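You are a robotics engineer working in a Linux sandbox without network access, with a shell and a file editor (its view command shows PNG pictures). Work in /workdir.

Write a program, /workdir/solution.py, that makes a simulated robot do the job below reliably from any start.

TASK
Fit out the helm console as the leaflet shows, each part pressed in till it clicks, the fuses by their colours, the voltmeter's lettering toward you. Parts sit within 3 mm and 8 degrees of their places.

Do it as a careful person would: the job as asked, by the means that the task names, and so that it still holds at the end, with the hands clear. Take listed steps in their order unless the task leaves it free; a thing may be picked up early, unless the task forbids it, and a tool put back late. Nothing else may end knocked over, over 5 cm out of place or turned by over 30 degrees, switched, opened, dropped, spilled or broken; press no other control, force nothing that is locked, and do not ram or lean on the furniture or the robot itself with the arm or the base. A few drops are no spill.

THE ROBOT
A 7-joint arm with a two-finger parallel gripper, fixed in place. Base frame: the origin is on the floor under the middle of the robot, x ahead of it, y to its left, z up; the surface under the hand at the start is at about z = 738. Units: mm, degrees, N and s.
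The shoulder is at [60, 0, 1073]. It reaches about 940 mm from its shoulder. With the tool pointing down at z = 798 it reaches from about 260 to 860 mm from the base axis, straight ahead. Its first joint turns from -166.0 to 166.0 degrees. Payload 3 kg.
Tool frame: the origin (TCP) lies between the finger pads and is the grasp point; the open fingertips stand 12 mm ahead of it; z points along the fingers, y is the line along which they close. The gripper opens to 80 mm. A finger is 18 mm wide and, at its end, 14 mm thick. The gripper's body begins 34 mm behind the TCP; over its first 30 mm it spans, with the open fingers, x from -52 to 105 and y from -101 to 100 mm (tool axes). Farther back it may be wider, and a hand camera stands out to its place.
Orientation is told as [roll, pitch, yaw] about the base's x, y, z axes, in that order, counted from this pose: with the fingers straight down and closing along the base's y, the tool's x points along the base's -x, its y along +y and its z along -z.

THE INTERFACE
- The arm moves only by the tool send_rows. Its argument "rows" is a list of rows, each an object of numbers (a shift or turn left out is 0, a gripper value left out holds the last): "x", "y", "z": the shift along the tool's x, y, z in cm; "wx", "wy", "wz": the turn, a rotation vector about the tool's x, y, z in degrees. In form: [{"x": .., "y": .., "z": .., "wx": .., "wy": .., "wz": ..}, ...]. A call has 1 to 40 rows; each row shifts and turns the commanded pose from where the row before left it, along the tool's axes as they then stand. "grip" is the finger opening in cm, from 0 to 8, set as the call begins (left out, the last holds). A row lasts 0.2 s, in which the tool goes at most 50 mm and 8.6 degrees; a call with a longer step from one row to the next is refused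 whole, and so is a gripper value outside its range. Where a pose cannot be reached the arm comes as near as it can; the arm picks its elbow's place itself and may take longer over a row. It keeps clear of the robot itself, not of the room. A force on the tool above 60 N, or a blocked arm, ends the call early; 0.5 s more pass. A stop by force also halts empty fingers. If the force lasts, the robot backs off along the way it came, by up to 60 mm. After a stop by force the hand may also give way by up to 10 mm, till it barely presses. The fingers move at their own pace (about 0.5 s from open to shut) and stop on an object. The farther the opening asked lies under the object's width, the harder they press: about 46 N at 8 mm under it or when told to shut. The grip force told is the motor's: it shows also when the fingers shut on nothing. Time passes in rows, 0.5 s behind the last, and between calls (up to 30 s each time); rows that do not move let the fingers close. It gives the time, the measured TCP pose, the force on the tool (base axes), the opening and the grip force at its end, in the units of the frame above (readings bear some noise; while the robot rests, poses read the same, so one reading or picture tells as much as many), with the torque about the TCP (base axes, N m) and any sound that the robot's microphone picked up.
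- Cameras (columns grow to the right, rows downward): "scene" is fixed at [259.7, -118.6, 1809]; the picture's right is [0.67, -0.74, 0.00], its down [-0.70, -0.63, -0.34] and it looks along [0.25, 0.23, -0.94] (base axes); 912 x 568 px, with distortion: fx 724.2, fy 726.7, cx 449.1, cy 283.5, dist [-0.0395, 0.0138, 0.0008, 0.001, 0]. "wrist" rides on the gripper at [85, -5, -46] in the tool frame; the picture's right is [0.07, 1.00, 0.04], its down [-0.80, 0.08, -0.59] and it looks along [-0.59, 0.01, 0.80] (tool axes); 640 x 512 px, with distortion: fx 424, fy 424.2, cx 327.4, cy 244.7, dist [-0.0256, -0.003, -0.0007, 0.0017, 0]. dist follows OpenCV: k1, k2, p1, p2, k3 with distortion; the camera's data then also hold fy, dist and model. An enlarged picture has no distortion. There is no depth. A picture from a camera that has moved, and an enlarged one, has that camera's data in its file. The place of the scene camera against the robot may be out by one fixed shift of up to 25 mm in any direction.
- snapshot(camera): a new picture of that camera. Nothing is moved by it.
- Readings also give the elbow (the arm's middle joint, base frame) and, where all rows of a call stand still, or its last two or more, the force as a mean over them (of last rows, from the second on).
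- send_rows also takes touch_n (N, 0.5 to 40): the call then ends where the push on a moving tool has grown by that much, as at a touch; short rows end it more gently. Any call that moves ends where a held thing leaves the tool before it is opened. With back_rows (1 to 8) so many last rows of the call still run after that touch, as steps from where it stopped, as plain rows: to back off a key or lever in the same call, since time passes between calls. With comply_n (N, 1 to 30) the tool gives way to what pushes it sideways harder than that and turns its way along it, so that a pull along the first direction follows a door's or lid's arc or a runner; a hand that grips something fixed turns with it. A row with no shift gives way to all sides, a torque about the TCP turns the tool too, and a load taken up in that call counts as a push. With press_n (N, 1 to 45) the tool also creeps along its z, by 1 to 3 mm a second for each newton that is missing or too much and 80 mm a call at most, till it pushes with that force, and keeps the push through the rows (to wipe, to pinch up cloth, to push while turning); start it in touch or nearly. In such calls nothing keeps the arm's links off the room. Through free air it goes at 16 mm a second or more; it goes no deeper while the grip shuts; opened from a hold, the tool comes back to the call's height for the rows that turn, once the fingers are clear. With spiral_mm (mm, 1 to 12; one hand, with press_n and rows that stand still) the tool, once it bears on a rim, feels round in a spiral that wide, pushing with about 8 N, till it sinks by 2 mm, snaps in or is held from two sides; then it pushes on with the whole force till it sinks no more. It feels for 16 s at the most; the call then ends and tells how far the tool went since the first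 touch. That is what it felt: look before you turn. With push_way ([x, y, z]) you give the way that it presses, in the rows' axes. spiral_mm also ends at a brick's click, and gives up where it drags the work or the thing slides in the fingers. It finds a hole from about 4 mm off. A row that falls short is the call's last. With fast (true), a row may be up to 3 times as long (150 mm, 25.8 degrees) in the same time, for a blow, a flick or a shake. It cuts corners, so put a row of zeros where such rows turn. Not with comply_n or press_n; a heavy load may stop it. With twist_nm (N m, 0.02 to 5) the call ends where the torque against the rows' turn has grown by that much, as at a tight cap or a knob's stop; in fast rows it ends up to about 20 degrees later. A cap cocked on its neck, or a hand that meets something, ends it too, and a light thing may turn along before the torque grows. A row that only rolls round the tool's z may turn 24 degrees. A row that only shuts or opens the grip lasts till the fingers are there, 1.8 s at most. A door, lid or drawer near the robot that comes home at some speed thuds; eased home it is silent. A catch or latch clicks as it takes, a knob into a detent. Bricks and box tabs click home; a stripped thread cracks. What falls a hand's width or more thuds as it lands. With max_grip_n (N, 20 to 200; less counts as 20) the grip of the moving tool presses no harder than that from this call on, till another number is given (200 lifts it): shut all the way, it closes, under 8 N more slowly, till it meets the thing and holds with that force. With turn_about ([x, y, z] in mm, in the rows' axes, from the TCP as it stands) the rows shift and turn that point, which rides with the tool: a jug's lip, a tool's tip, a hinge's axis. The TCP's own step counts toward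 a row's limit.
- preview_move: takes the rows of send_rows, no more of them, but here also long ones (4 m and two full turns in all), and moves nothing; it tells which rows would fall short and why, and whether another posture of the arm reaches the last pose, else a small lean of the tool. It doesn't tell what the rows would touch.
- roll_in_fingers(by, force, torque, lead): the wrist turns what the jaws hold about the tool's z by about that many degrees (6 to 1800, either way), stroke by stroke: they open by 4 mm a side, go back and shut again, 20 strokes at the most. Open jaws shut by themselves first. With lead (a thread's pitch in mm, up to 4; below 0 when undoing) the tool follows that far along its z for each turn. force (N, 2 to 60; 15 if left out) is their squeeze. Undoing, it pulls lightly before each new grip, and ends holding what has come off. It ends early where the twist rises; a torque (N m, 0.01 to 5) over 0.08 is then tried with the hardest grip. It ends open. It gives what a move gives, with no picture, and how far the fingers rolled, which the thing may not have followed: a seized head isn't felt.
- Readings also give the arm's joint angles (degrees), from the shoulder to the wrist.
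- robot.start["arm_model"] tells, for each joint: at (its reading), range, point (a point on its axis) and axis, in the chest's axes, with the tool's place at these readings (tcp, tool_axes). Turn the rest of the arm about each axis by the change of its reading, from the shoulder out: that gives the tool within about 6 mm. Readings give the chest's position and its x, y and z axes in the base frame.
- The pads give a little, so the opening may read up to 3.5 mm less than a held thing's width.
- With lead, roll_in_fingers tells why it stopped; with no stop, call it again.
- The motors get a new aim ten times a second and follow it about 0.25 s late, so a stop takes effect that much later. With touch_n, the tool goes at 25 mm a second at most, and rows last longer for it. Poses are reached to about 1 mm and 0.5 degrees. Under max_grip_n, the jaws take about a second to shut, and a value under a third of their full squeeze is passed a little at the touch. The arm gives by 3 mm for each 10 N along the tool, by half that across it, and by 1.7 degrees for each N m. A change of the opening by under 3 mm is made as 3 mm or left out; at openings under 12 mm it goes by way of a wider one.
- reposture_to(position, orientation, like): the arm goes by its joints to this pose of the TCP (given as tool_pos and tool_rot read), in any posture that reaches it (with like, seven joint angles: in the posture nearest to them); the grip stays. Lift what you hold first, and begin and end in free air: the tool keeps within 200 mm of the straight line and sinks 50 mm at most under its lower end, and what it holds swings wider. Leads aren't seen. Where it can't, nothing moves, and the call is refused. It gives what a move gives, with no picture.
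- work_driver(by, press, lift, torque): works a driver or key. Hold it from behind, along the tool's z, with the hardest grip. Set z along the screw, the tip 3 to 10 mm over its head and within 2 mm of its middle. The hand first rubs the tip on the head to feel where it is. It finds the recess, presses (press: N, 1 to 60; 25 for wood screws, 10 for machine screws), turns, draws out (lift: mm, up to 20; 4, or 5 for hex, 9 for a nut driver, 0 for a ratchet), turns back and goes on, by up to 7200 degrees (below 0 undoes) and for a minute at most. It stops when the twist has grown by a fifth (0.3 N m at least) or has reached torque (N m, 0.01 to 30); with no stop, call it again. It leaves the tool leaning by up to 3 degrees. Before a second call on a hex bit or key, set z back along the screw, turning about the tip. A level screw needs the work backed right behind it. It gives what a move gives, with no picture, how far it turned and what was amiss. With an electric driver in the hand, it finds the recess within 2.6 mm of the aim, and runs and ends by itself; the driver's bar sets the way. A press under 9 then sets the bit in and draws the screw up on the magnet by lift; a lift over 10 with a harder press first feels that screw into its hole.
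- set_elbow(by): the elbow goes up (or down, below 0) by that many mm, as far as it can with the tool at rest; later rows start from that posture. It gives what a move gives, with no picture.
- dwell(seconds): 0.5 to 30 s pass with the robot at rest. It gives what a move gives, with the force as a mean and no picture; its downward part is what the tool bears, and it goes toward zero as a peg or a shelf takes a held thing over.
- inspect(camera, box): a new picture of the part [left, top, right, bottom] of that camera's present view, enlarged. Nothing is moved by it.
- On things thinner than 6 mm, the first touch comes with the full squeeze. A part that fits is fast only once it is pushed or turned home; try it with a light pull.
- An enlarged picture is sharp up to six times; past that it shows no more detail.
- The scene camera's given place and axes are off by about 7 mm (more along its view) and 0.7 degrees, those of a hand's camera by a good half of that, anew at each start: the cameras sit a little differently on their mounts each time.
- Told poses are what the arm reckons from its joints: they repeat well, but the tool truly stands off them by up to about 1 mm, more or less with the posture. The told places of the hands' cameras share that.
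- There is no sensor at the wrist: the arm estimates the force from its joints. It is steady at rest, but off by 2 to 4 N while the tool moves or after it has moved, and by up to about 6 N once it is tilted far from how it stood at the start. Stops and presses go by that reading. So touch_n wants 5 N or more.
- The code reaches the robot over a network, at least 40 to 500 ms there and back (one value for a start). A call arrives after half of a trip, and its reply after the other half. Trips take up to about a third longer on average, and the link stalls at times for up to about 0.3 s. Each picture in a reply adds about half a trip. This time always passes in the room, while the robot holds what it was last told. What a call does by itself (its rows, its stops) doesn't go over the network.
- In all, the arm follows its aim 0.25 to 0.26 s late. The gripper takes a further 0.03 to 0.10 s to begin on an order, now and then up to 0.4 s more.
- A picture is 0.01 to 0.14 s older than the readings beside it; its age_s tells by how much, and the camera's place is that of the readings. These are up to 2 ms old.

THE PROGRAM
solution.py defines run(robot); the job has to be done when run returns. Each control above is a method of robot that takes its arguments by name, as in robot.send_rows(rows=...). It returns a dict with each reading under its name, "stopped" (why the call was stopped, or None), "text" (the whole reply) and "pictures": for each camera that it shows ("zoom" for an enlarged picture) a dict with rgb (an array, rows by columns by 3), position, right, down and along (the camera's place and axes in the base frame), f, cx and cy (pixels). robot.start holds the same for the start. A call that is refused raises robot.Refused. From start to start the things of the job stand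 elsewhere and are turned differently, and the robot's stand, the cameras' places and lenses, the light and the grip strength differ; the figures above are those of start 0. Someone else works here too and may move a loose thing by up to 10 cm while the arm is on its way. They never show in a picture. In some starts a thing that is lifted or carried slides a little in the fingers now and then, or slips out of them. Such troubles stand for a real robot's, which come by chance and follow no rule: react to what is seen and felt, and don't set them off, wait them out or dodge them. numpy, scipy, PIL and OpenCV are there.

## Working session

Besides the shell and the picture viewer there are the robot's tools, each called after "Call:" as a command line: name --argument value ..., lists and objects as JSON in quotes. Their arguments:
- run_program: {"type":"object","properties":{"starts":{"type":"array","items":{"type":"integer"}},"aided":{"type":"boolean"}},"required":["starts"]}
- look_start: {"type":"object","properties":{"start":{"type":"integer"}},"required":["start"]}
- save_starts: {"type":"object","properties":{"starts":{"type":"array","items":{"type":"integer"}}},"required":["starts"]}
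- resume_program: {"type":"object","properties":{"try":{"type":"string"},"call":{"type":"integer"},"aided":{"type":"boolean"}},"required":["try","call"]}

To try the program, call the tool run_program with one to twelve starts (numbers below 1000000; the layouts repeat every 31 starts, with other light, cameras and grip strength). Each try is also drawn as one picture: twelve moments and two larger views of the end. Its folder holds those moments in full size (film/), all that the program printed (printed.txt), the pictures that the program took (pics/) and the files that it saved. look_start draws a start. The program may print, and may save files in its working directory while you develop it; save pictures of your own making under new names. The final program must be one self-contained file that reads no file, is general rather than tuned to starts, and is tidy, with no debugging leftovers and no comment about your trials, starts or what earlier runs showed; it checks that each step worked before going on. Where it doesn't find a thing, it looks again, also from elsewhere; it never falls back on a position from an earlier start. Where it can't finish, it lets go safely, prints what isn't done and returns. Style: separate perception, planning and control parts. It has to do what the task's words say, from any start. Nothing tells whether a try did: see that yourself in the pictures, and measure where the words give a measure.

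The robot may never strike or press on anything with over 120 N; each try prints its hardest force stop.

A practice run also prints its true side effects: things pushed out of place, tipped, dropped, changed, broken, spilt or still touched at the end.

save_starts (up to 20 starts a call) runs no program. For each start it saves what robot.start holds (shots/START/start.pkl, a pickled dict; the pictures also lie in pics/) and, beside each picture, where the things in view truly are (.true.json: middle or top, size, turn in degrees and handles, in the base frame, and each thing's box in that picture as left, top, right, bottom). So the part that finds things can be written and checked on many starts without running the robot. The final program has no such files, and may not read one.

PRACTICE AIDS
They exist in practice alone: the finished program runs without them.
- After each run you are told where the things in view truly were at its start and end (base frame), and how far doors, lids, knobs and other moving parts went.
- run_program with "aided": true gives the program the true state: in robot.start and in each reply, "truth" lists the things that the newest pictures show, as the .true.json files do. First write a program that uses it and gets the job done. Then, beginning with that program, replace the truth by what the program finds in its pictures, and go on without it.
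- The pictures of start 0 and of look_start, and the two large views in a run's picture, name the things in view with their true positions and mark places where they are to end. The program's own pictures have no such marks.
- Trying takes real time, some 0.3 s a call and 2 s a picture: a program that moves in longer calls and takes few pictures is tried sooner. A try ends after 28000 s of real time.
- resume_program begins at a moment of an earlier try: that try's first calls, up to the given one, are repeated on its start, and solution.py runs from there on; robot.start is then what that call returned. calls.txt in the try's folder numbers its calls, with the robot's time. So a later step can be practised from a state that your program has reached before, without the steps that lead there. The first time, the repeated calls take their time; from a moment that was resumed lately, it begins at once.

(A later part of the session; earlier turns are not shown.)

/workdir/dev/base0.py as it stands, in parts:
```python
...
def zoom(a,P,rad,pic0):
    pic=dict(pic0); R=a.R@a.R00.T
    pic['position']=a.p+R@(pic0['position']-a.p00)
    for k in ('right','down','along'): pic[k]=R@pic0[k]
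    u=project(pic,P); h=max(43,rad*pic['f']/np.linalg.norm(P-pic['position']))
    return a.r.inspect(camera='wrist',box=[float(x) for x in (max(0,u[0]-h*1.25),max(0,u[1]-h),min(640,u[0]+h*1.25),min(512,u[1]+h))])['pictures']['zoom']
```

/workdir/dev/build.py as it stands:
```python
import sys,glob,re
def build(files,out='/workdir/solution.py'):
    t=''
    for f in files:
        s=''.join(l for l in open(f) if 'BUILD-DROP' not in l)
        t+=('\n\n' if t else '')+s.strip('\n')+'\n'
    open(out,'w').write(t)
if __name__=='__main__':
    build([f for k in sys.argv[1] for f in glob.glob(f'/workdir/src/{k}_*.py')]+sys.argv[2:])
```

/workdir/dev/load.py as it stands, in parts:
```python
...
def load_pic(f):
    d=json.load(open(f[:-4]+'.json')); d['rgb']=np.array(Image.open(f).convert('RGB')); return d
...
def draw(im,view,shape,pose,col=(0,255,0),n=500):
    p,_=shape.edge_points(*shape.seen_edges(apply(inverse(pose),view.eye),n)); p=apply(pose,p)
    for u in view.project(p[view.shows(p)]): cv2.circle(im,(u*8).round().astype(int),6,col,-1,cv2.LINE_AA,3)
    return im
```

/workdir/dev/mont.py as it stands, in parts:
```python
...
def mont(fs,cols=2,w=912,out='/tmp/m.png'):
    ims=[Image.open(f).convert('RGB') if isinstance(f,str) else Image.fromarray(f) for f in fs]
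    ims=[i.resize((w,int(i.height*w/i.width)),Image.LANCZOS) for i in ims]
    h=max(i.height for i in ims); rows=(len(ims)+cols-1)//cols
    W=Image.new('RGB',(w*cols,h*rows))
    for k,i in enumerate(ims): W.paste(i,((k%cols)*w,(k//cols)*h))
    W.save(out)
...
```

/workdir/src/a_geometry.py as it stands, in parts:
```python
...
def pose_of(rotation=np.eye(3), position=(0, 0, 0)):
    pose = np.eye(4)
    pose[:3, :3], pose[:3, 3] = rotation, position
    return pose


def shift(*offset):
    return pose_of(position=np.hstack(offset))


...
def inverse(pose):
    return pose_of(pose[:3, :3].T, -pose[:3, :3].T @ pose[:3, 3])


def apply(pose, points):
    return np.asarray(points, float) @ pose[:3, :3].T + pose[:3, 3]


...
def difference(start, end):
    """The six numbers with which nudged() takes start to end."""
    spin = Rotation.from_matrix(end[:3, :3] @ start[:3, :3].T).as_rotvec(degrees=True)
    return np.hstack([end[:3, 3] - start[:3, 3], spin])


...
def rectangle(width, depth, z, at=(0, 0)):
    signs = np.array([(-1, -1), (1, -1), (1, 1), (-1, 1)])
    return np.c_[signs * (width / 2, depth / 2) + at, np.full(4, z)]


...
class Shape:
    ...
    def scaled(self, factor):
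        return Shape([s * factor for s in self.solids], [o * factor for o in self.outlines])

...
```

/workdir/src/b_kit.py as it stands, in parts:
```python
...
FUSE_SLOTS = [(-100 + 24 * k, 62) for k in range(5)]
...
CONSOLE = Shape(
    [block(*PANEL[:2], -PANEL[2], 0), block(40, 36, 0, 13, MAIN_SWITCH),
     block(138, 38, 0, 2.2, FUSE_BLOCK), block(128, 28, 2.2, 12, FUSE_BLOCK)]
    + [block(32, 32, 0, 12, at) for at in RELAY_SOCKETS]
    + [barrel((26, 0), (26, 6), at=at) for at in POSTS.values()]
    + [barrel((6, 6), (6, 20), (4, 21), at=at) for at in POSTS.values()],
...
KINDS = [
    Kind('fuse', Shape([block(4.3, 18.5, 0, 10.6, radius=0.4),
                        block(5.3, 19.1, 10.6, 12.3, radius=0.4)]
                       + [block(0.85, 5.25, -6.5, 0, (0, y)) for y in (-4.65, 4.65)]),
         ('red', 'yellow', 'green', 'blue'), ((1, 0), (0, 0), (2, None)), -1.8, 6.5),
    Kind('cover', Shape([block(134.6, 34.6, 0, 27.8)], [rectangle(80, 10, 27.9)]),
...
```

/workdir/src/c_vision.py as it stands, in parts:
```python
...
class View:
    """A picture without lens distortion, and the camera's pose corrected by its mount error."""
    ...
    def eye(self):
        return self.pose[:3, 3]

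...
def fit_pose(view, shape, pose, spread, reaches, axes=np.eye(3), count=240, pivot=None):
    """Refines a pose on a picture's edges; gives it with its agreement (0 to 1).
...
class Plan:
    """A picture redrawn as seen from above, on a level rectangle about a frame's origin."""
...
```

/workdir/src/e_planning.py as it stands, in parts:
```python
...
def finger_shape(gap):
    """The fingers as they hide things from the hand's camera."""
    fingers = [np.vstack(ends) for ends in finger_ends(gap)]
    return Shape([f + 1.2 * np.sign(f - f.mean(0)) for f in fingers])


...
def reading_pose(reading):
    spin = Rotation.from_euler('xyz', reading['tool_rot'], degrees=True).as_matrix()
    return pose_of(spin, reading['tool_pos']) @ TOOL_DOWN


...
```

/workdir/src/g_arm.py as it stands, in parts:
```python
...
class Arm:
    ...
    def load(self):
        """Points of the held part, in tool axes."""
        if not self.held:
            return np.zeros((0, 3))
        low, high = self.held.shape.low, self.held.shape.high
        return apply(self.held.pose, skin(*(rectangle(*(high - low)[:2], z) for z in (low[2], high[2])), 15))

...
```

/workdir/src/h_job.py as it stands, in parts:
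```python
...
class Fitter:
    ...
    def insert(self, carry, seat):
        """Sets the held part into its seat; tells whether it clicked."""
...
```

```bash
cd /workdir && cat dev/load.py dev/t18.py dev/mont.py; tail -30 runs/011_start0/calls.txt | cut -c1-250
```

```text
import sys; sys.path.insert(0,'/workdir/src')
import glob,json,pickle,time,re
from g_arm import *
from d_things import *
from PIL import Image
from mont import mont
np.set_printoptions(suppress=True,precision=2,linewidth=170)
def load_pic(f):
    d=json.load(open(f[:-4]+'.json')); d['rgb']=np.array(Image.open(f).convert('RGB')); return d
def load_run(r):
    console,scale,mount,cam=pickle.load(open(r+'/cal.pkl','rb'))
    out=[]
    for f in sorted(glob.glob(r+'/pics/*.png')):
        if 'scene' in f: continue
        v=View(load_pic(f),mount); v.blockers=[(finger_shape(80),v.told@inverse(cam))]; v.name=f.split('/')[-1][:-4]; out.append(v)
    return console,scale,[v for v in out if 'wrist' in v.name],[v for v in out if 'zoom' in v.name]
RUNS=sorted(glob.glob('/workdir/runs/009_*')+glob.glob('/workdir/runs/010_*'))
def draw(im,view,shape,pose,col=(0,255,0),n=500):
    p,_=shape.edge_points(*shape.seen_edges(apply(inverse(pose),view.eye),n)); p=apply(pose,p)
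    for u in view.project(p[view.shows(p)]): cv2.circle(im,(u*8).round().astype(int),6,col,-1,cv2.LINE_AA,3)
    return im
from load import *
from f_grasps import *
lean=lambda T: round(angle_between(T[:3,2],-Z))
for r in [x for x in RUNS[1:] if len(sys.argv)<2 or any(x.endswith('start'+a) for a in sys.argv[1:])]:
    b=pickle.load(open(r+'/bench.pkl','rb')); m=ArmModel(pickle.load(open('../shots/%s/start.pkl'%r.split('start')[1],'rb'))); o=[]; t0=time.time()
    for st in b.steps:
        for seat in st:
            P=b.parts_for(seat)
            if not P: continue
            th=P[0]; s=seat.kind.name[:3]+':'
            for k in range(3):
                c=CarryPlanner(m,b,th,seat).plan()
                if not c: s+='NONE%s'%apply(inverse(b.console),th.middle)[:2].round(); break
                s+='%d>%d'%(lean(c.pick.pose@c.grasp.tool),lean(c.place.pose@c.grasp.tool))
                if c.to_seat: s+=('p%.0f'%c.place.proud if c.place.proud else '')+'(%.1f,%.1f)'%(c.pick.cost,c.place.cost); break
                s+=','; th.pose=c.place.pose; th.holder=None
            b.loose.remove(th); th.pose=b.console@shift(seat.place); b.fitted.append(th); o.append(s)
    print(r[-7:],round(time.time()-t0),' '.join(o),flush=True)
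import sys
from PIL import Image
def mont(fs,cols=2,w=912,out='/tmp/m.png'):
    ims=[Image.open(f).convert('RGB') if isinstance(f,str) else Image.fromarray(f) for f in fs]
    ims=[i.resize((w,int(i.height*w/i.width)),Image.LANCZOS) for i in ims]
    h=max(i.height for i in ims); rows=(len(ims)+cols-1)//cols
    W=Image.new('RGB',(w*cols,h*rows))
    for k,i in enumerate(ims): W.paste(i,((k%cols)*w,(k//cols)*h))
    W.save(out)
if __name__=='__main__': mont(sys.argv[3:],int(sys.argv[1]),int(sys.argv[2]))
83 115.8 s send_rows
84 118.8 s send_rows
85 120.2 s send_rows
86 121.8 s send_rows
87 123.2 s send_rows
88 127.2 s reposture_to
89 128.4 s reposture_to
90 128.8 s snapshot
91 129.4 s inspect
92 130.9 s send_rows
93 132.1 s send_rows
94 134.1 s send_rows
95 135.1 s send_rows
96 137.2 s send_rows
97 138.6 s send_rows
98 139.8 s send_rows
99 141.2 s send_rows
100 145.7 s reposture_to
101 146.0 s snapshot
102 146.6 s inspect
103 148.2 s send_rows
104 149.3 s send_rows
105 150.3 s send_rows
106 151.3 s send_rows
107 152.4 s send_rows
108 153.4 s send_rows
109 155.7 s send_rows
110 157.1 s send_rows
111 158.8 s send_rows
112 159.1 s inspect
```

```bash
cd /workdir/runs/011_start0 && ls *.jpg *.png; python3 ../../dev/mont.py 3 560 dbg_*.jpg pics/110_wrist.png pics/123_wrist.png pics/136_zoom.png pics/111_zoom.png
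```

```text
dbg_0082_hand.jpg
dbg_0102_hand.jpg
film.png
```

View /tmp/m.png

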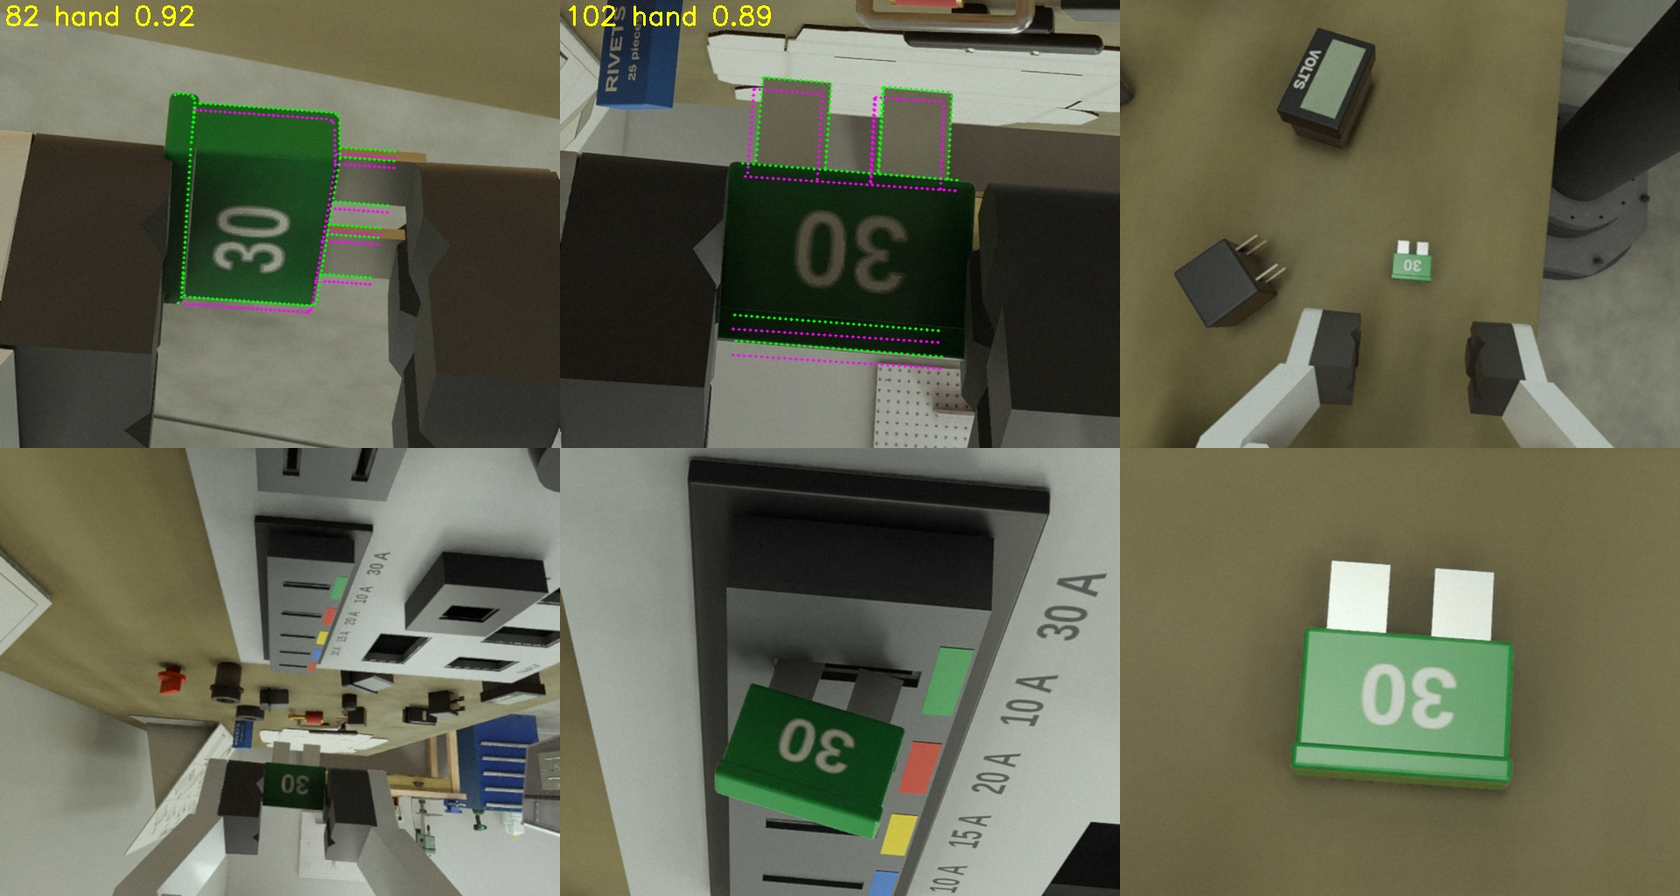

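```bash
cd /workdir && cat > /tmp/exp.py <<'EOF'
def run(robot):
    r = robot.start
    print(r['text'])
    def down(d, **k):
        nonlocal r
        R = reading_pose(r)[:3, :3]
        s = R.T @ np.array([0, 0, -d]) / 10
        r = robot.send_rows(rows=[dict(x=s[0], y=s[1], z=s[2])], **k)
        print(d, r['tool_pos'], r['force'], r['torque'], r['finger_gap'], r['stopped'], {k: v for k, v in r.items() if 'sound' in k or 'heard' in k})
        return r
    for k in range(24):
        down(1.0)
        if 'click' in r['text'].lower() or r['force'][2] > 48:
            break
    print(r['text'])
    print(list(r))
    robot.snapshot(camera='wrist')
EOF
python3 dev/build.py abcde /tmp/exp.py
```

```text
(no output)
```

Call:
resume_program --try "011_start0" --call 108

```text
start 0: the program ran to its end; ended at 179 s after 25 calls; force stops 0; side effects: hp fuse4 is still touched; picture: runs/012_start0/film.png
truly, at the start (base frame, mm): lamp rocker middle [387.0, 518.0, 749.0], turned 90.0 degrees; lamp rocker middle [510.0, 354.0, 749.0], turned -127.0 degrees; lamp rocker middle [591.0, 491.0, 749.0], turned -177.0 degrees; horn rocker middle [411.0, 105.0, 749.0], turned 39.0 degrees; voltmeter middle [383.0, 330.0, 751.0], turned 85.0 degrees; power outlet barrel middle [644.0, 395.0, 756.0], turned 62.0 degrees; main switch grip middle [706.0, 418.0, 753.0], turned 139.0 degrees; cube relay middle [394.0, 424.0, 751.0], turned -128.0 degrees; cube relay middle [470.0, 553.0, 751.0], turned 25.0 degrees; terminal boot middle [351.0, 109.0, 747.0], turned 36.0 degrees; terminal boot middle [496.0, 476.0, 747.0], turned 157.0 degrees; blade fuse middle [639.0, -160.0, 740.0], turned 179.0 degrees; blade fuse middle [641.0, -46.0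, 740.0], turned 64.0 degrees; blade fuse middle [718.0, -208.0, 740.0], turned -55.0 degrees; blade fuse middle [594.0, -57.0, 740.0], turned 96.0 degrees; blade fuse middle [508.0, -41.0, 740.0], turned -167.0 degrees
truly, at the end (base frame, mm): lamp rocker middle [387.0, 518.0, 749.0], turned 90.0 degrees; lamp rocker middle [510.0, 354.0, 749.0], turned -127.0 degrees; lamp rocker middle [591.0, 491.0, 749.0], turned -177.0 degrees; voltmeter middle [383.0, 330.0, 751.0], turned 85.0 degrees; power outlet barrel middle [644.0, 395.0, 756.0], turned 62.0 degrees; main switch grip middle [706.0, 418.0, 753.0], turned 139.0 degrees; cube relay middle [394.0, 424.0, 751.0], turned -128.0 degrees; cube relay middle [470.0, 553.0, 751.0], turned 25.0 degrees; terminal boot middle [496.0, 476.0, 747.0], turned 157.0 degrees; blade fuse middle [639.0, -160.0, 740.0], turned 179.0 degrees; blade fuse middle [641.0, -46.0, 740.0], turned 64.0 degrees; blade fuse middle [718.0, -208.0, 740.0], turned -55.0 degrees; blade fuse middle [594.0, -57.0, 740.0], turned 96.0 degrees; blade fuse middle [598.0, 131.0, 793.0], turned -86.0 degrees; fuse cover middle [398.0, -63.0, 751.0], turned -160.0 degrees; leaflet middle [858.0, 59.0, 870.0], turned -90.0 degrees
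 0.0], [0.0, 0.0, 1.0]]
1.0 [598.1, 120.7, 808.5] [1.4, -0.2, -0.2] [0.14, 0.27, -0.01] 16.7 None {}
1.0 [598.1, 120.8, 807.8] [1.2, -0.3, 0.4] [0.12, 0.24, 0.15] 16.7 None {}
1.0 [598.2, 120.8, 807.4] [1.0, -0.2, 2.1] [0.12, 0.29, 0.15] 16.7 None {}
1.0 [598.2, 120.7, 807.3] [1.1, 0.2, 3.0] [0.14, 0.27, 0.15] 16.7 None {}
1.0 [598.3, 120.5, 806.6] [0.9, 0.4, 4.2] [0.11, 0.22, 0.08] 16.7 None {}
1.0 [598.3, 120.6, 806.0] [0.2, 0.6, 5.9] [0.07, 0.14, 0.02] 16.7 None {}
1.0 [598.4, 120.6, 806.0] [-0.9, 0.4, 8.3] [0.1, 0.18, 0.03] 16.7 None {}
1.0 [598.4, 120.6, 805.9] [-1.8, 0.5, 10.4] [0.12, 0.19, 0.04] 16.7 None {}
1.0 [598.7, 120.6, 805.2] [-1.8, 0.7, 12.0] [0.11, 0.15, 0.03] 16.7 None {}
1.0 [598.7, 120.6, 805.1] [-2.8, 0.6, 13.1] [0.14, 0.16, 0.03] 16.7 None {}
1.0 [598.7, 120.6, 805.1] [-3.5, 0.7, 15.4] [0.16, 0.18, 0.03] 16.7 None {}
1.0 [598.7, 120.5, 805.1] [-4.3, 0.9, 18.0] [0.19, 0.21, 0.05] 16.7 None {}
1.0 [599.0, 120.5, 804.2] [-4.2, 0.9, 18.4] [0.22, 0.12, 0.11] 16.7 None {}
1.0 [599.0, 120.5, 804.2] [-5.7, 0.9, 20.7] [0.22, 0.1, 0.11] 16.7 None {}
1.0 [599.0, 120.5, 804.2] [-6.5, 1.0, 23.0] [0.26, 0.1, 0.13] 16.7 None {}
1.0 [599.0, 120.5, 804.2] [-8.4, 3.0, 27.0] [-0.76, 0.21, -0.03] 16.7 None {}
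1.0 [599.0, 120.5, 804.1] [-7.0, -1.0, 26.4] [0.31, 0.32, 0.14] 16.7 None {}
1.0 [598.8, 119.5, 803.6] [-7.1, -5.6, 27.1] [0.15, 0.32, 0.2] 17.1 None {}
1.0 [598.4, 117.6, 802.8] [-11.0, -4.9, 30.3] [0.22, 0.38, -0.01] 16.7 None {}
1.0 [598.4, 117.6, 802.8] [-11.6, -4.8, 32.4] [0.28, 0.39, -0.02] 16.7 None {}
1.0 [598.4, 117.6, 802.8] [-12.5, -4.6, 35.1] [0.24, 0.42, -0.02] 16.7 None {}
1.0 [598.3, 117.6, 802.7] [-13.1, -4.5, 37.2] [0.25, 0.42, -0.04] 16.7 None {}
1.0 [598.3, 117.5, 802.7] [-14.0, -4.7, 39.9] [0.27, 0.42, 0.01] 16.7 None {}
1.0 [598.4, 117.1, 802.3] [-14.7, -5.2, 41.5] [-0.07, 0.28, 0.0] 17.1 None {}
time_s: 178.6
tool_pos: [598.4, 117.1, 802.3]
tool_rot: [-1.4, -36.5, 94.0]
force: [-14.7, -5.2, 41.5]
torque: [-0.07, 0.28, 0.0]
finger_gap: 17.1
finger_force: 46.4
joint angles: [-2.4, 30.1, 7.9, 122.3, 55.6, 40.6, -136.5]
elbow: [290.1, 2.1, 1305.0]
joints allow a turn about the tool's z of: [260.0, -150.0]
chest position: [-1.2, -0.2, 1073.0]
chest axes: [[1.0, 0.0, 0.0012], [0.0, 1.0, 0.0003], [-0.0012, -0.0003, 1.0]]
['stopped', 'text', 'time_s', 'tool_pos', 'tool_rot', 'force', 'torque', 'finger_gap', 'finger_force', 'joint angles', 'elbow', "joints allow a turn about the tool's z of", 'chest position', 'chest axes', 'pictures']
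```

```bash
cd /workdir/runs/012_start0 && ls . film pics | head -40; python3 - <<'EOF'
import sys; sys.path.insert(0,'/workdir/dev')
from load import *
d=pickle.load(open(glob.glob('/workdir/runs/011_start0/bench*.pkl')[0],'rb'))
c,s,m,cam=d[:4]
print(c,s,difference(np.eye(4),m))
print(apply(c,[(x*s,y*s,12*s) for x,y in FUSE_SLOTS]))
for f in glob.glob('/workdir/shots/0/pics/*true.json'):
    for t in json.load(open(f)):
        if 'console' in json.dumps(t) or 'block' in json.dumps(t): print(t)
EOF
```

```text
.:
calls.txt
film
film.png
pics
printed.txt
solution.py

film:
00_0s.png
01_12s.png
02_31s.png
03_42s.png
04_61s.png
05_77s.png
06_93s.png
07_105s.png
08_127s.png
09_141s.png
10_166s.png
11_179s.png

pics:
160_wrist.json
160_wrist.png
[[  0.05   1.    -0.   539.38]
 [ -1.     0.05  -0.   126.01]
 [ -0.     0.     1.   774.93]
 [  0.     0.     0.     1.  ]] 0.945895202763674 [-1.33  1.64 -1.91 -0.3   0.35  0.22]
[[593.29 223.37 786.36]
 [594.41 200.69 786.34]
 [595.53 178.02 786.33]
 [596.65 155.35 786.32]
 [597.77 132.67 786.31]]
```

View /workdir/runs/011_start0/pics/136_zoom.png

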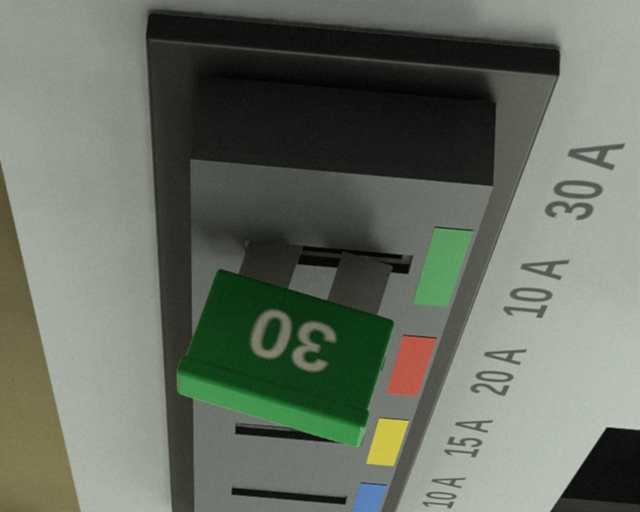

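```bash
cd /workdir/dev && cat > t20.py <<'EOF'
from load import *
d=pickle.load(open(glob.glob('/workdir/runs/011_start0/bench*.pkl')[0],'rb'))
c,s,m,cam=d[:4]
ims=[]
for f in ['123_wrist','136_zoom','014_wrist','017_wrist']:
    fs=glob.glob(f'/workdir/runs/011_start0/pics/{f}.png')
    if not fs: print(sorted(glob.glob('/workdir/runs/011_start0/pics/0[01]*png'))); continue
    v=View(load_pic(fs[0]),m)
    p,a=fit_pose(v,CONSOLE.scaled(s),c,(1,1,.7,.1,.1,.2),(2.5,1.5,1,.7),count=1500)
    print(f,a,difference(c,p))
    pl=Plan(v,p@shift(0,0,12*s),(-20*s,40*s),(20*s,84*s),0.08*s)
    im=pl.rgb.clip(0,255).astype(np.uint8)[::-1].copy()
    for y in range(40,85,2): cv2.line(im,(0,int((84-y)/.08)),(20 if y%10 else 50,int((84-y)/.08)),(255,255,0),1)
    cv2.drawMarker(im,(int(16/.08),int(22/.08)),(255,0,0),0,30)
    cv2.rectangle(im,(int((16-.43)/.08),int((22-7.28)/.08)),(int((16+.43)/.08),int((22+7.28)/.08)),(0,255,255))
    ims.append(im)
mont(ims,4,500)
EOF
python3 t20.py; ls ../runs; ls ../runs/00[1-8]*/pics | grep -c zoom
```

```text
123_wrist 0.901681516373854 [-0.73  0.65  0.15  0.05  0.17  0.12]
136_zoom 0.8321294095383752 [-0.83  0.3   0.34 -0.01  0.02  0.15]
['/workdir/runs/011_start0/pics/000_scene.png', '/workdir/runs/011_start0/pics/000_wrist.png', '/workdir/runs/011_start0/pics/003_wrist.png', '/workdir/runs/011_start0/pics/006_wrist.png', '/workdir/runs/011_start0/pics/008_wrist.png', '/workdir/runs/011_start0/pics/011_wrist.png', '/workdir/runs/011_start0/pics/013_wrist.png', '/workdir/runs/011_start0/pics/016_wrist.png', '/workdir/runs/011_start0/pics/018_wrist.png']
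['/workdir/runs/011_start0/pics/000_scene.png', '/workdir/runs/011_start0/pics/000_wrist.png', '/workdir/runs/011_start0/pics/003_wrist.png', '/workdir/runs/011_start0/pics/006_wrist.png', '/workdir/runs/011_start0/pics/008_wrist.png', '/workdir/runs/011_start0/pics/011_wrist.png', '/workdir/runs/011_start0/pics/013_wrist.png', '/workdir/runs/011_start0/pics/016_wrist.png', '/workdir/runs/011_start0/pics/018_wrist.png']
003_start0
004_start0
005_start0
006_start0
006_start1
008_start32
009_start0
010_start11
010_start13
010_start16
010_start18
010_start21
010_start23
010_start26
010_start3
011_start0
012_start0
116
```

View /tmp/m.png

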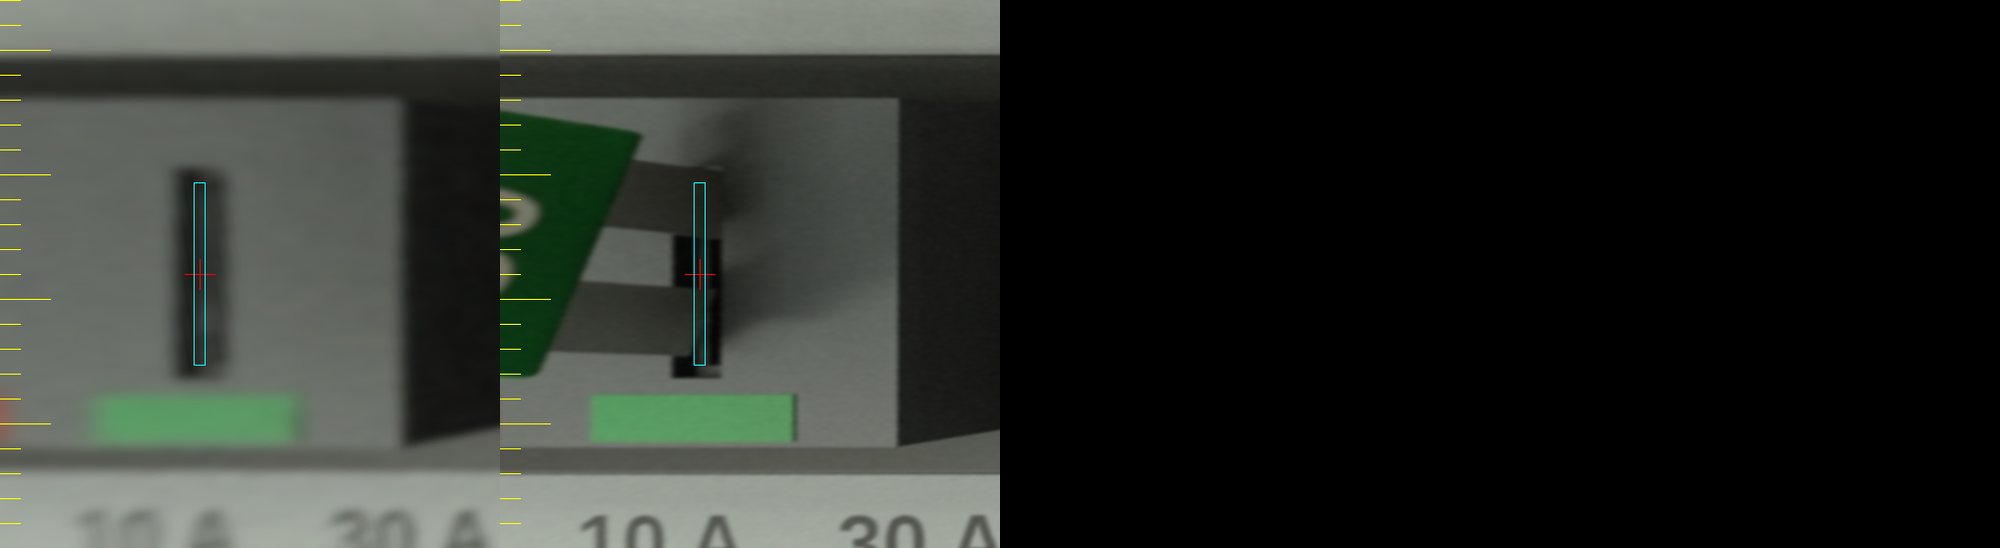

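```bash
cd /workdir && cat > /tmp/exp.py <<'EOF'
def run(robot):
    r = robot.start
    R = reading_pose(r)[:3, :3]
    for f in (12, 25, 40):
        r = robot.send_rows(rows=[dict(z=0)] * 5, press_n=f, spiral_mm=3, push_way=(-R[2]).tolist())
        print(r['text'].split('joint angles')[0], r['text'].split('chest axes')[1][60:], r['stopped'], list(r)[12:])
        robot.inspect(camera='wrist', box=[220, 280, 480, 488])
EOF
python3 dev/build.py abcde /tmp/exp.py
```

```text
(no output)
```

Call:
resume_program --try "011_start0" --call 108

```text
start 0: the program ran to its end; ended at 194 s after 6 calls; force stops 0; side effects: hp fuse4 is still touched; picture: runs/013_start0/film.png
truly, at the start (base frame, mm): lamp rocker middle [387.0, 518.0, 749.0], turned 90.0 degrees; lamp rocker middle [510.0, 354.0, 749.0], turned -127.0 degrees; lamp rocker middle [591.0, 491.0, 749.0], turned -177.0 degrees; horn rocker middle [411.0, 105.0, 749.0], turned 39.0 degrees; voltmeter middle [383.0, 330.0, 751.0], turned 85.0 degrees; power outlet barrel middle [644.0, 395.0, 756.0], turned 62.0 degrees; main switch grip middle [706.0, 418.0, 753.0], turned 139.0 degrees; cube relay middle [394.0, 424.0, 751.0], turned -128.0 degrees; cube relay middle [470.0, 553.0, 751.0], turned 25.0 degrees; terminal boot middle [351.0, 109.0, 747.0], turned 36.0 degrees; terminal boot middle [496.0, 476.0, 747.0], turned 157.0 degrees; blade fuse middle [639.0, -160.0, 740.0], turned 179.0 degrees; blade fuse middle [641.0, -46.0, 740.0], turned 64.0 degrees; blade fuse middle [718.0, -208.0, 740.0], turned -55.0 degrees; blade fuse middle [594.0, -57.0, 740.0], turned 96.0 degrees; blade fuse middle [508.0, -41.0, 740.0], turned -167.0 degrees
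truly, at the end (base frame, mm): lamp rocker middle [387.0, 518.0, 749.0], turned 90.0 degrees; lamp rocker middle [510.0, 354.0, 749.0], turned -127.0 degrees; lamp rocker middle [591.0, 491.0, 749.0], turned -177.0 degrees; voltmeter middle [383.0, 330.0, 751.0], turned 85.0 degrees; power outlet barrel middle [644.0, 395.0, 756.0], turned 62.0 degrees; main switch grip middle [706.0, 418.0, 753.0], turned 139.0 degrees; cube relay middle [394.0, 424.0, 751.0], turned -128.0 degrees; cube relay middle [470.0, 553.0, 751.0], turned 25.0 degrees; terminal boot middle [496.0, 476.0, 747.0], turned 157.0 degrees; blade fuse middle [639.0, -160.0, 740.0], turned 179.0 degrees; blade fuse middle [641.0, -46.0, 740.0], turned 64.0 degrees; blade fuse middle [718.0, -208.0, 740.0], turned -55.0 degrees; blade fuse middle [594.0, -57.0, 740.0], turned 96.0 degrees; blade fuse middle [597.0, 130.0, 792.0], turned -87.0 degrees; fuse cover middle [398.0, -63.0, 751.0], turned -160.0 degrees; leaflet middle [858.0, 59.0, 870.0], turned -90.0 degrees
time_s: 171.1
tool_pos: [596.2, 118.2, 804.5]
tool_rot: [-2.5, -36.4, 91.7]
force: [0.4, 2.6, 15.1]
mean force: [1.85, 0.18, 6.74]
torque: [0.27, 0.34, 0.04]
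finger_gap: 16.7
finger_force: 46.3
 , 1.0]] None ["joints allow a turn about the tool's z of", 'the tool went since the first touch', 'chest position', 'chest axes', 'pictures']
time_s: 185.6
tool_pos: [597.7, 117.1, 803.3]
tool_rot: [-0.3, -35.8, 92.6]
force: [1.0, -1.3, 1.0]
mean force: [2.08, 0.49, 9.44]
torque: [0.18, 0.33, 0.08]
finger_gap: 16.7
finger_force: 46.0
 
stopped in row 5: it sank and bears again, or is held from two sides; the commanded pose is now the measured one stopped in row 5: it sank and bears again, or is held from two sides; the commanded pose is now the measured one ["joints allow a turn about the tool's z of", 'the tool went since the first touch', 'chest position', 'chest axes', 'stopped in row 5', 'pictures']
time_s: 193.6
tool_pos: [597.9, 115.9, 801.8]
tool_rot: [-0.3, -37.4, 93.0]
force: [2.2, -2.4, -1.4]
mean force: [1.12, -0.31, 10.53]
torque: [0.07, 0.3, -0.02]
finger_gap: 16.7
finger_force: 45.3
 d in row 5: it sank and bears again, or is held from two sides; the commanded pose is now the measured one stopped in row 5: it sank and bears again, or is held from two sides; the commanded pose is now the measured one ["joints allow a turn about the tool's z of", 'the tool went since the first touch', 'chest position', 'chest axes', 'stopped in row 5', 'pictures']
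```

```bash
cd /workdir/runs/013_start0 && python3 ../../dev/mont.py 3 640 pics/*zoom.png
```

```text
(no output)
```

View /tmp/m.png

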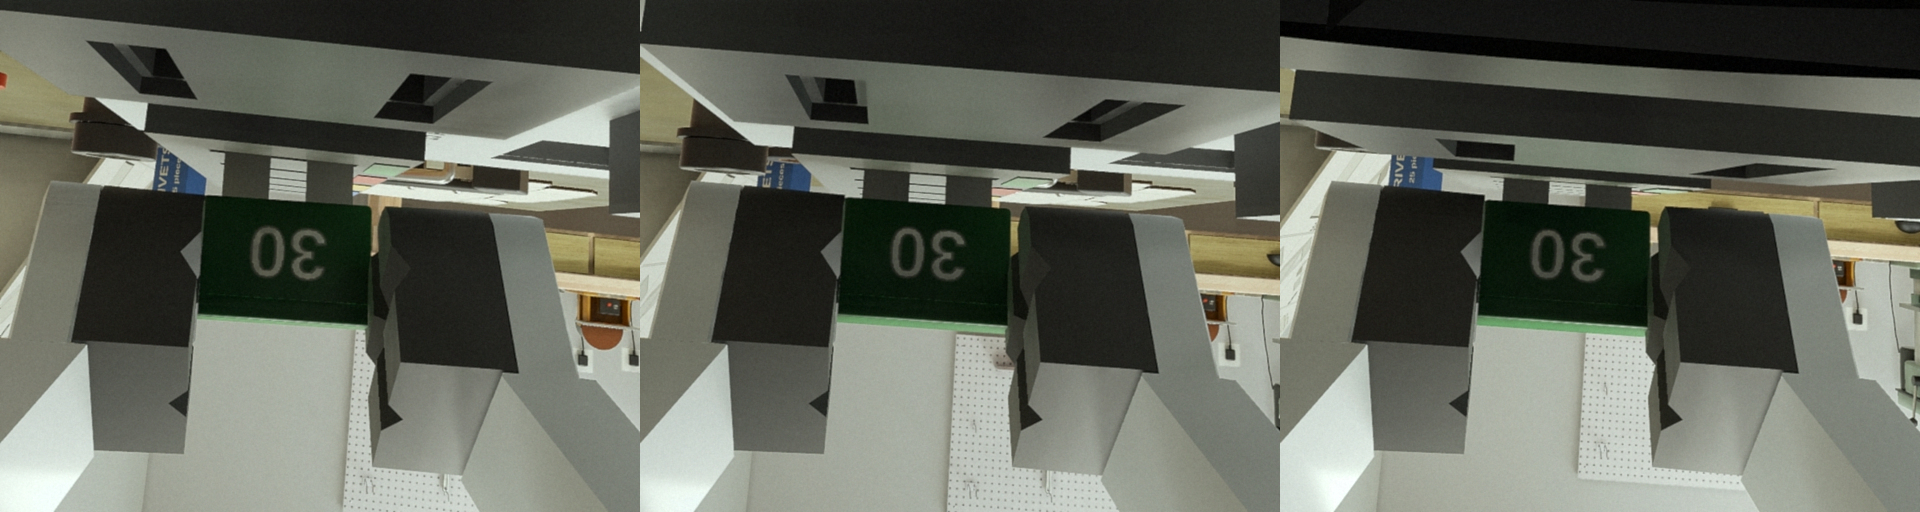

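```bash
cd /workdir/runs/013_start0 && ls film; python3 - <<'EOF'
from PIL import Image
import glob
im=Image.open('film.png'); print(im.size)
w,h=im.size
im.crop((0,int(h*0.55),w,h)).save('/tmp/m.png')
print(Image.open(sorted(glob.glob('film/*'))[-1]).size)
EOF
```

```text
00_152s.png
01_152s.png
02_171s.png
03_171s.png
04_171s.png
05_171s.png
06_186s.png
07_186s.png
08_186s.png
09_186s.png
10_194s.png
11_194s.png
(1280, 1000)
(640, 400)
```

View /tmp/m.png

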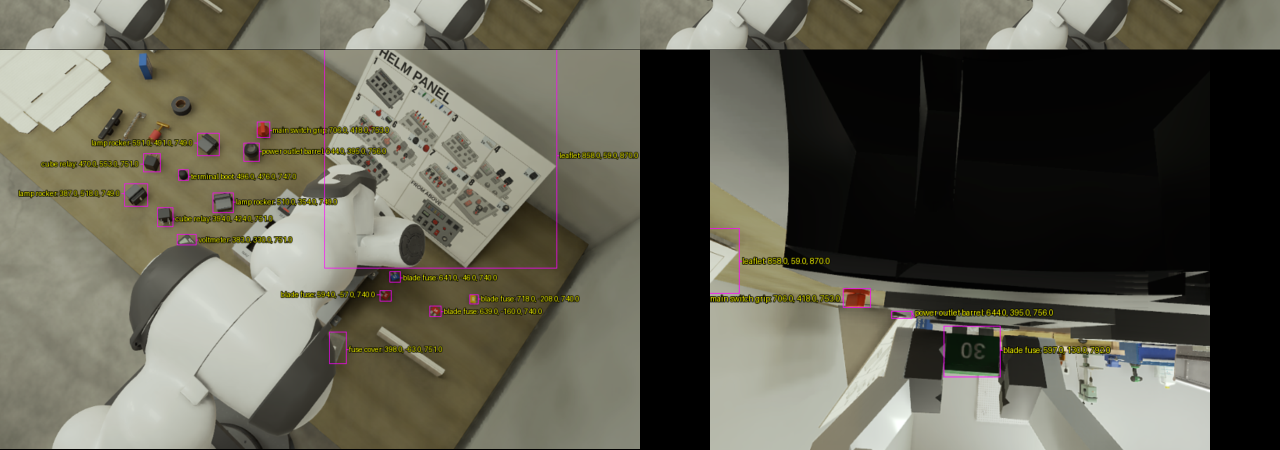

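```bash
cd /workdir/dev && cat > t21.py <<'EOF'
from load import *
d=pickle.load(open(glob.glob('/workdir/runs/011_start0/bench*.pkl')[0],'rb'))
c,s,m,cam=d[:4]
fuse=KINDS[0].scaled(s).shape
ims=[]
inh=None
for f in ['011_start0/pics/124_zoom.png']+['013_start0/pics/'+x.split('/')[-1] for x in sorted(glob.glob('/workdir/runs/013_start0/pics/*zoom.png'))]+['012_start0/pics/160_wrist.png']:
    v=View(load_pic('/workdir/runs/'+f),m); tool=v.told@inverse(cam)
    if inh is None:
        inh=inverse(tool)@shift(tool[:3,3]+(-.5,12.3,-14.1))@pose_of(c[:3,:3])
    v.blockers=[(finger_shape(16.7),tool)]
    p,a=fit_pose(v,fuse,tool@inh,(2,.5,2,1,8,1),(3,2,1.2,.7,.5,.4),tool[:3,:3],500)
    inh=inverse(tool)@p
    print(f,round(a,2),'mid',apply(p,fuse.middle),'tip rel slot',apply(inverse(c)@p,(0,0,-6.5*s))-np.array((-4,62,12))*s,'axis',(inverse(c)@p)[:3,2], 'inhand',apply(inh,fuse.middle),inh[:3,2])
    ims.append(draw(draw(v.rgb.copy(),v,fuse,p),v,CONSOLE.scaled(s),c,(255,255,0),3000))
mont(ims,3,640)
EOF
python3 t21.py
```

```text
011_start0/pics/124_zoom.png 0.91 mid [597.35 132.66 848.24] tip rel slot [ 0.08 -0.53 53.04] axis [-0.01  0.02  1.  ] inhand [-3.5   0.47 16.46] [-0.59 -0.02 -0.81]
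013_start0/pics/136_zoom.png 0.82 mid [596.06 134.59 793.54] tip rel slot [-3.11 -1.26 -1.59] axis [ 0.13 -0.04  0.99] inhand [-6.76  0.52 18.55] [-0.48 -0.   -0.87]
013_start0/pics/139_zoom.png 0.58 mid [596.86 132.86 792.46] tip rel slot [-0.5  -0.88 -2.73] axis [ 0.03 -0.    1.  ] inhand [-6.49  0.41 18.16] [-0.56 -0.   -0.83]
013_start0/pics/141_zoom.png 0.48 mid [596.95 129.78 791.08] tip rel slot [ 3.22 -0.97 -4.12] axis [-0.04  0.    1.  ] inhand [-4.5   0.22 17.13] [-0.64 -0.01 -0.77]
012_start0/pics/160_wrist.png 0.61 mid [597.95 132.48 791.92] tip rel slot [ 0.13  0.32 -3.28] axis [ 0.01 -0.02  1.  ] inhand [-6.78  0.17 17.38] [-0.59 -0.   -0.81]
```

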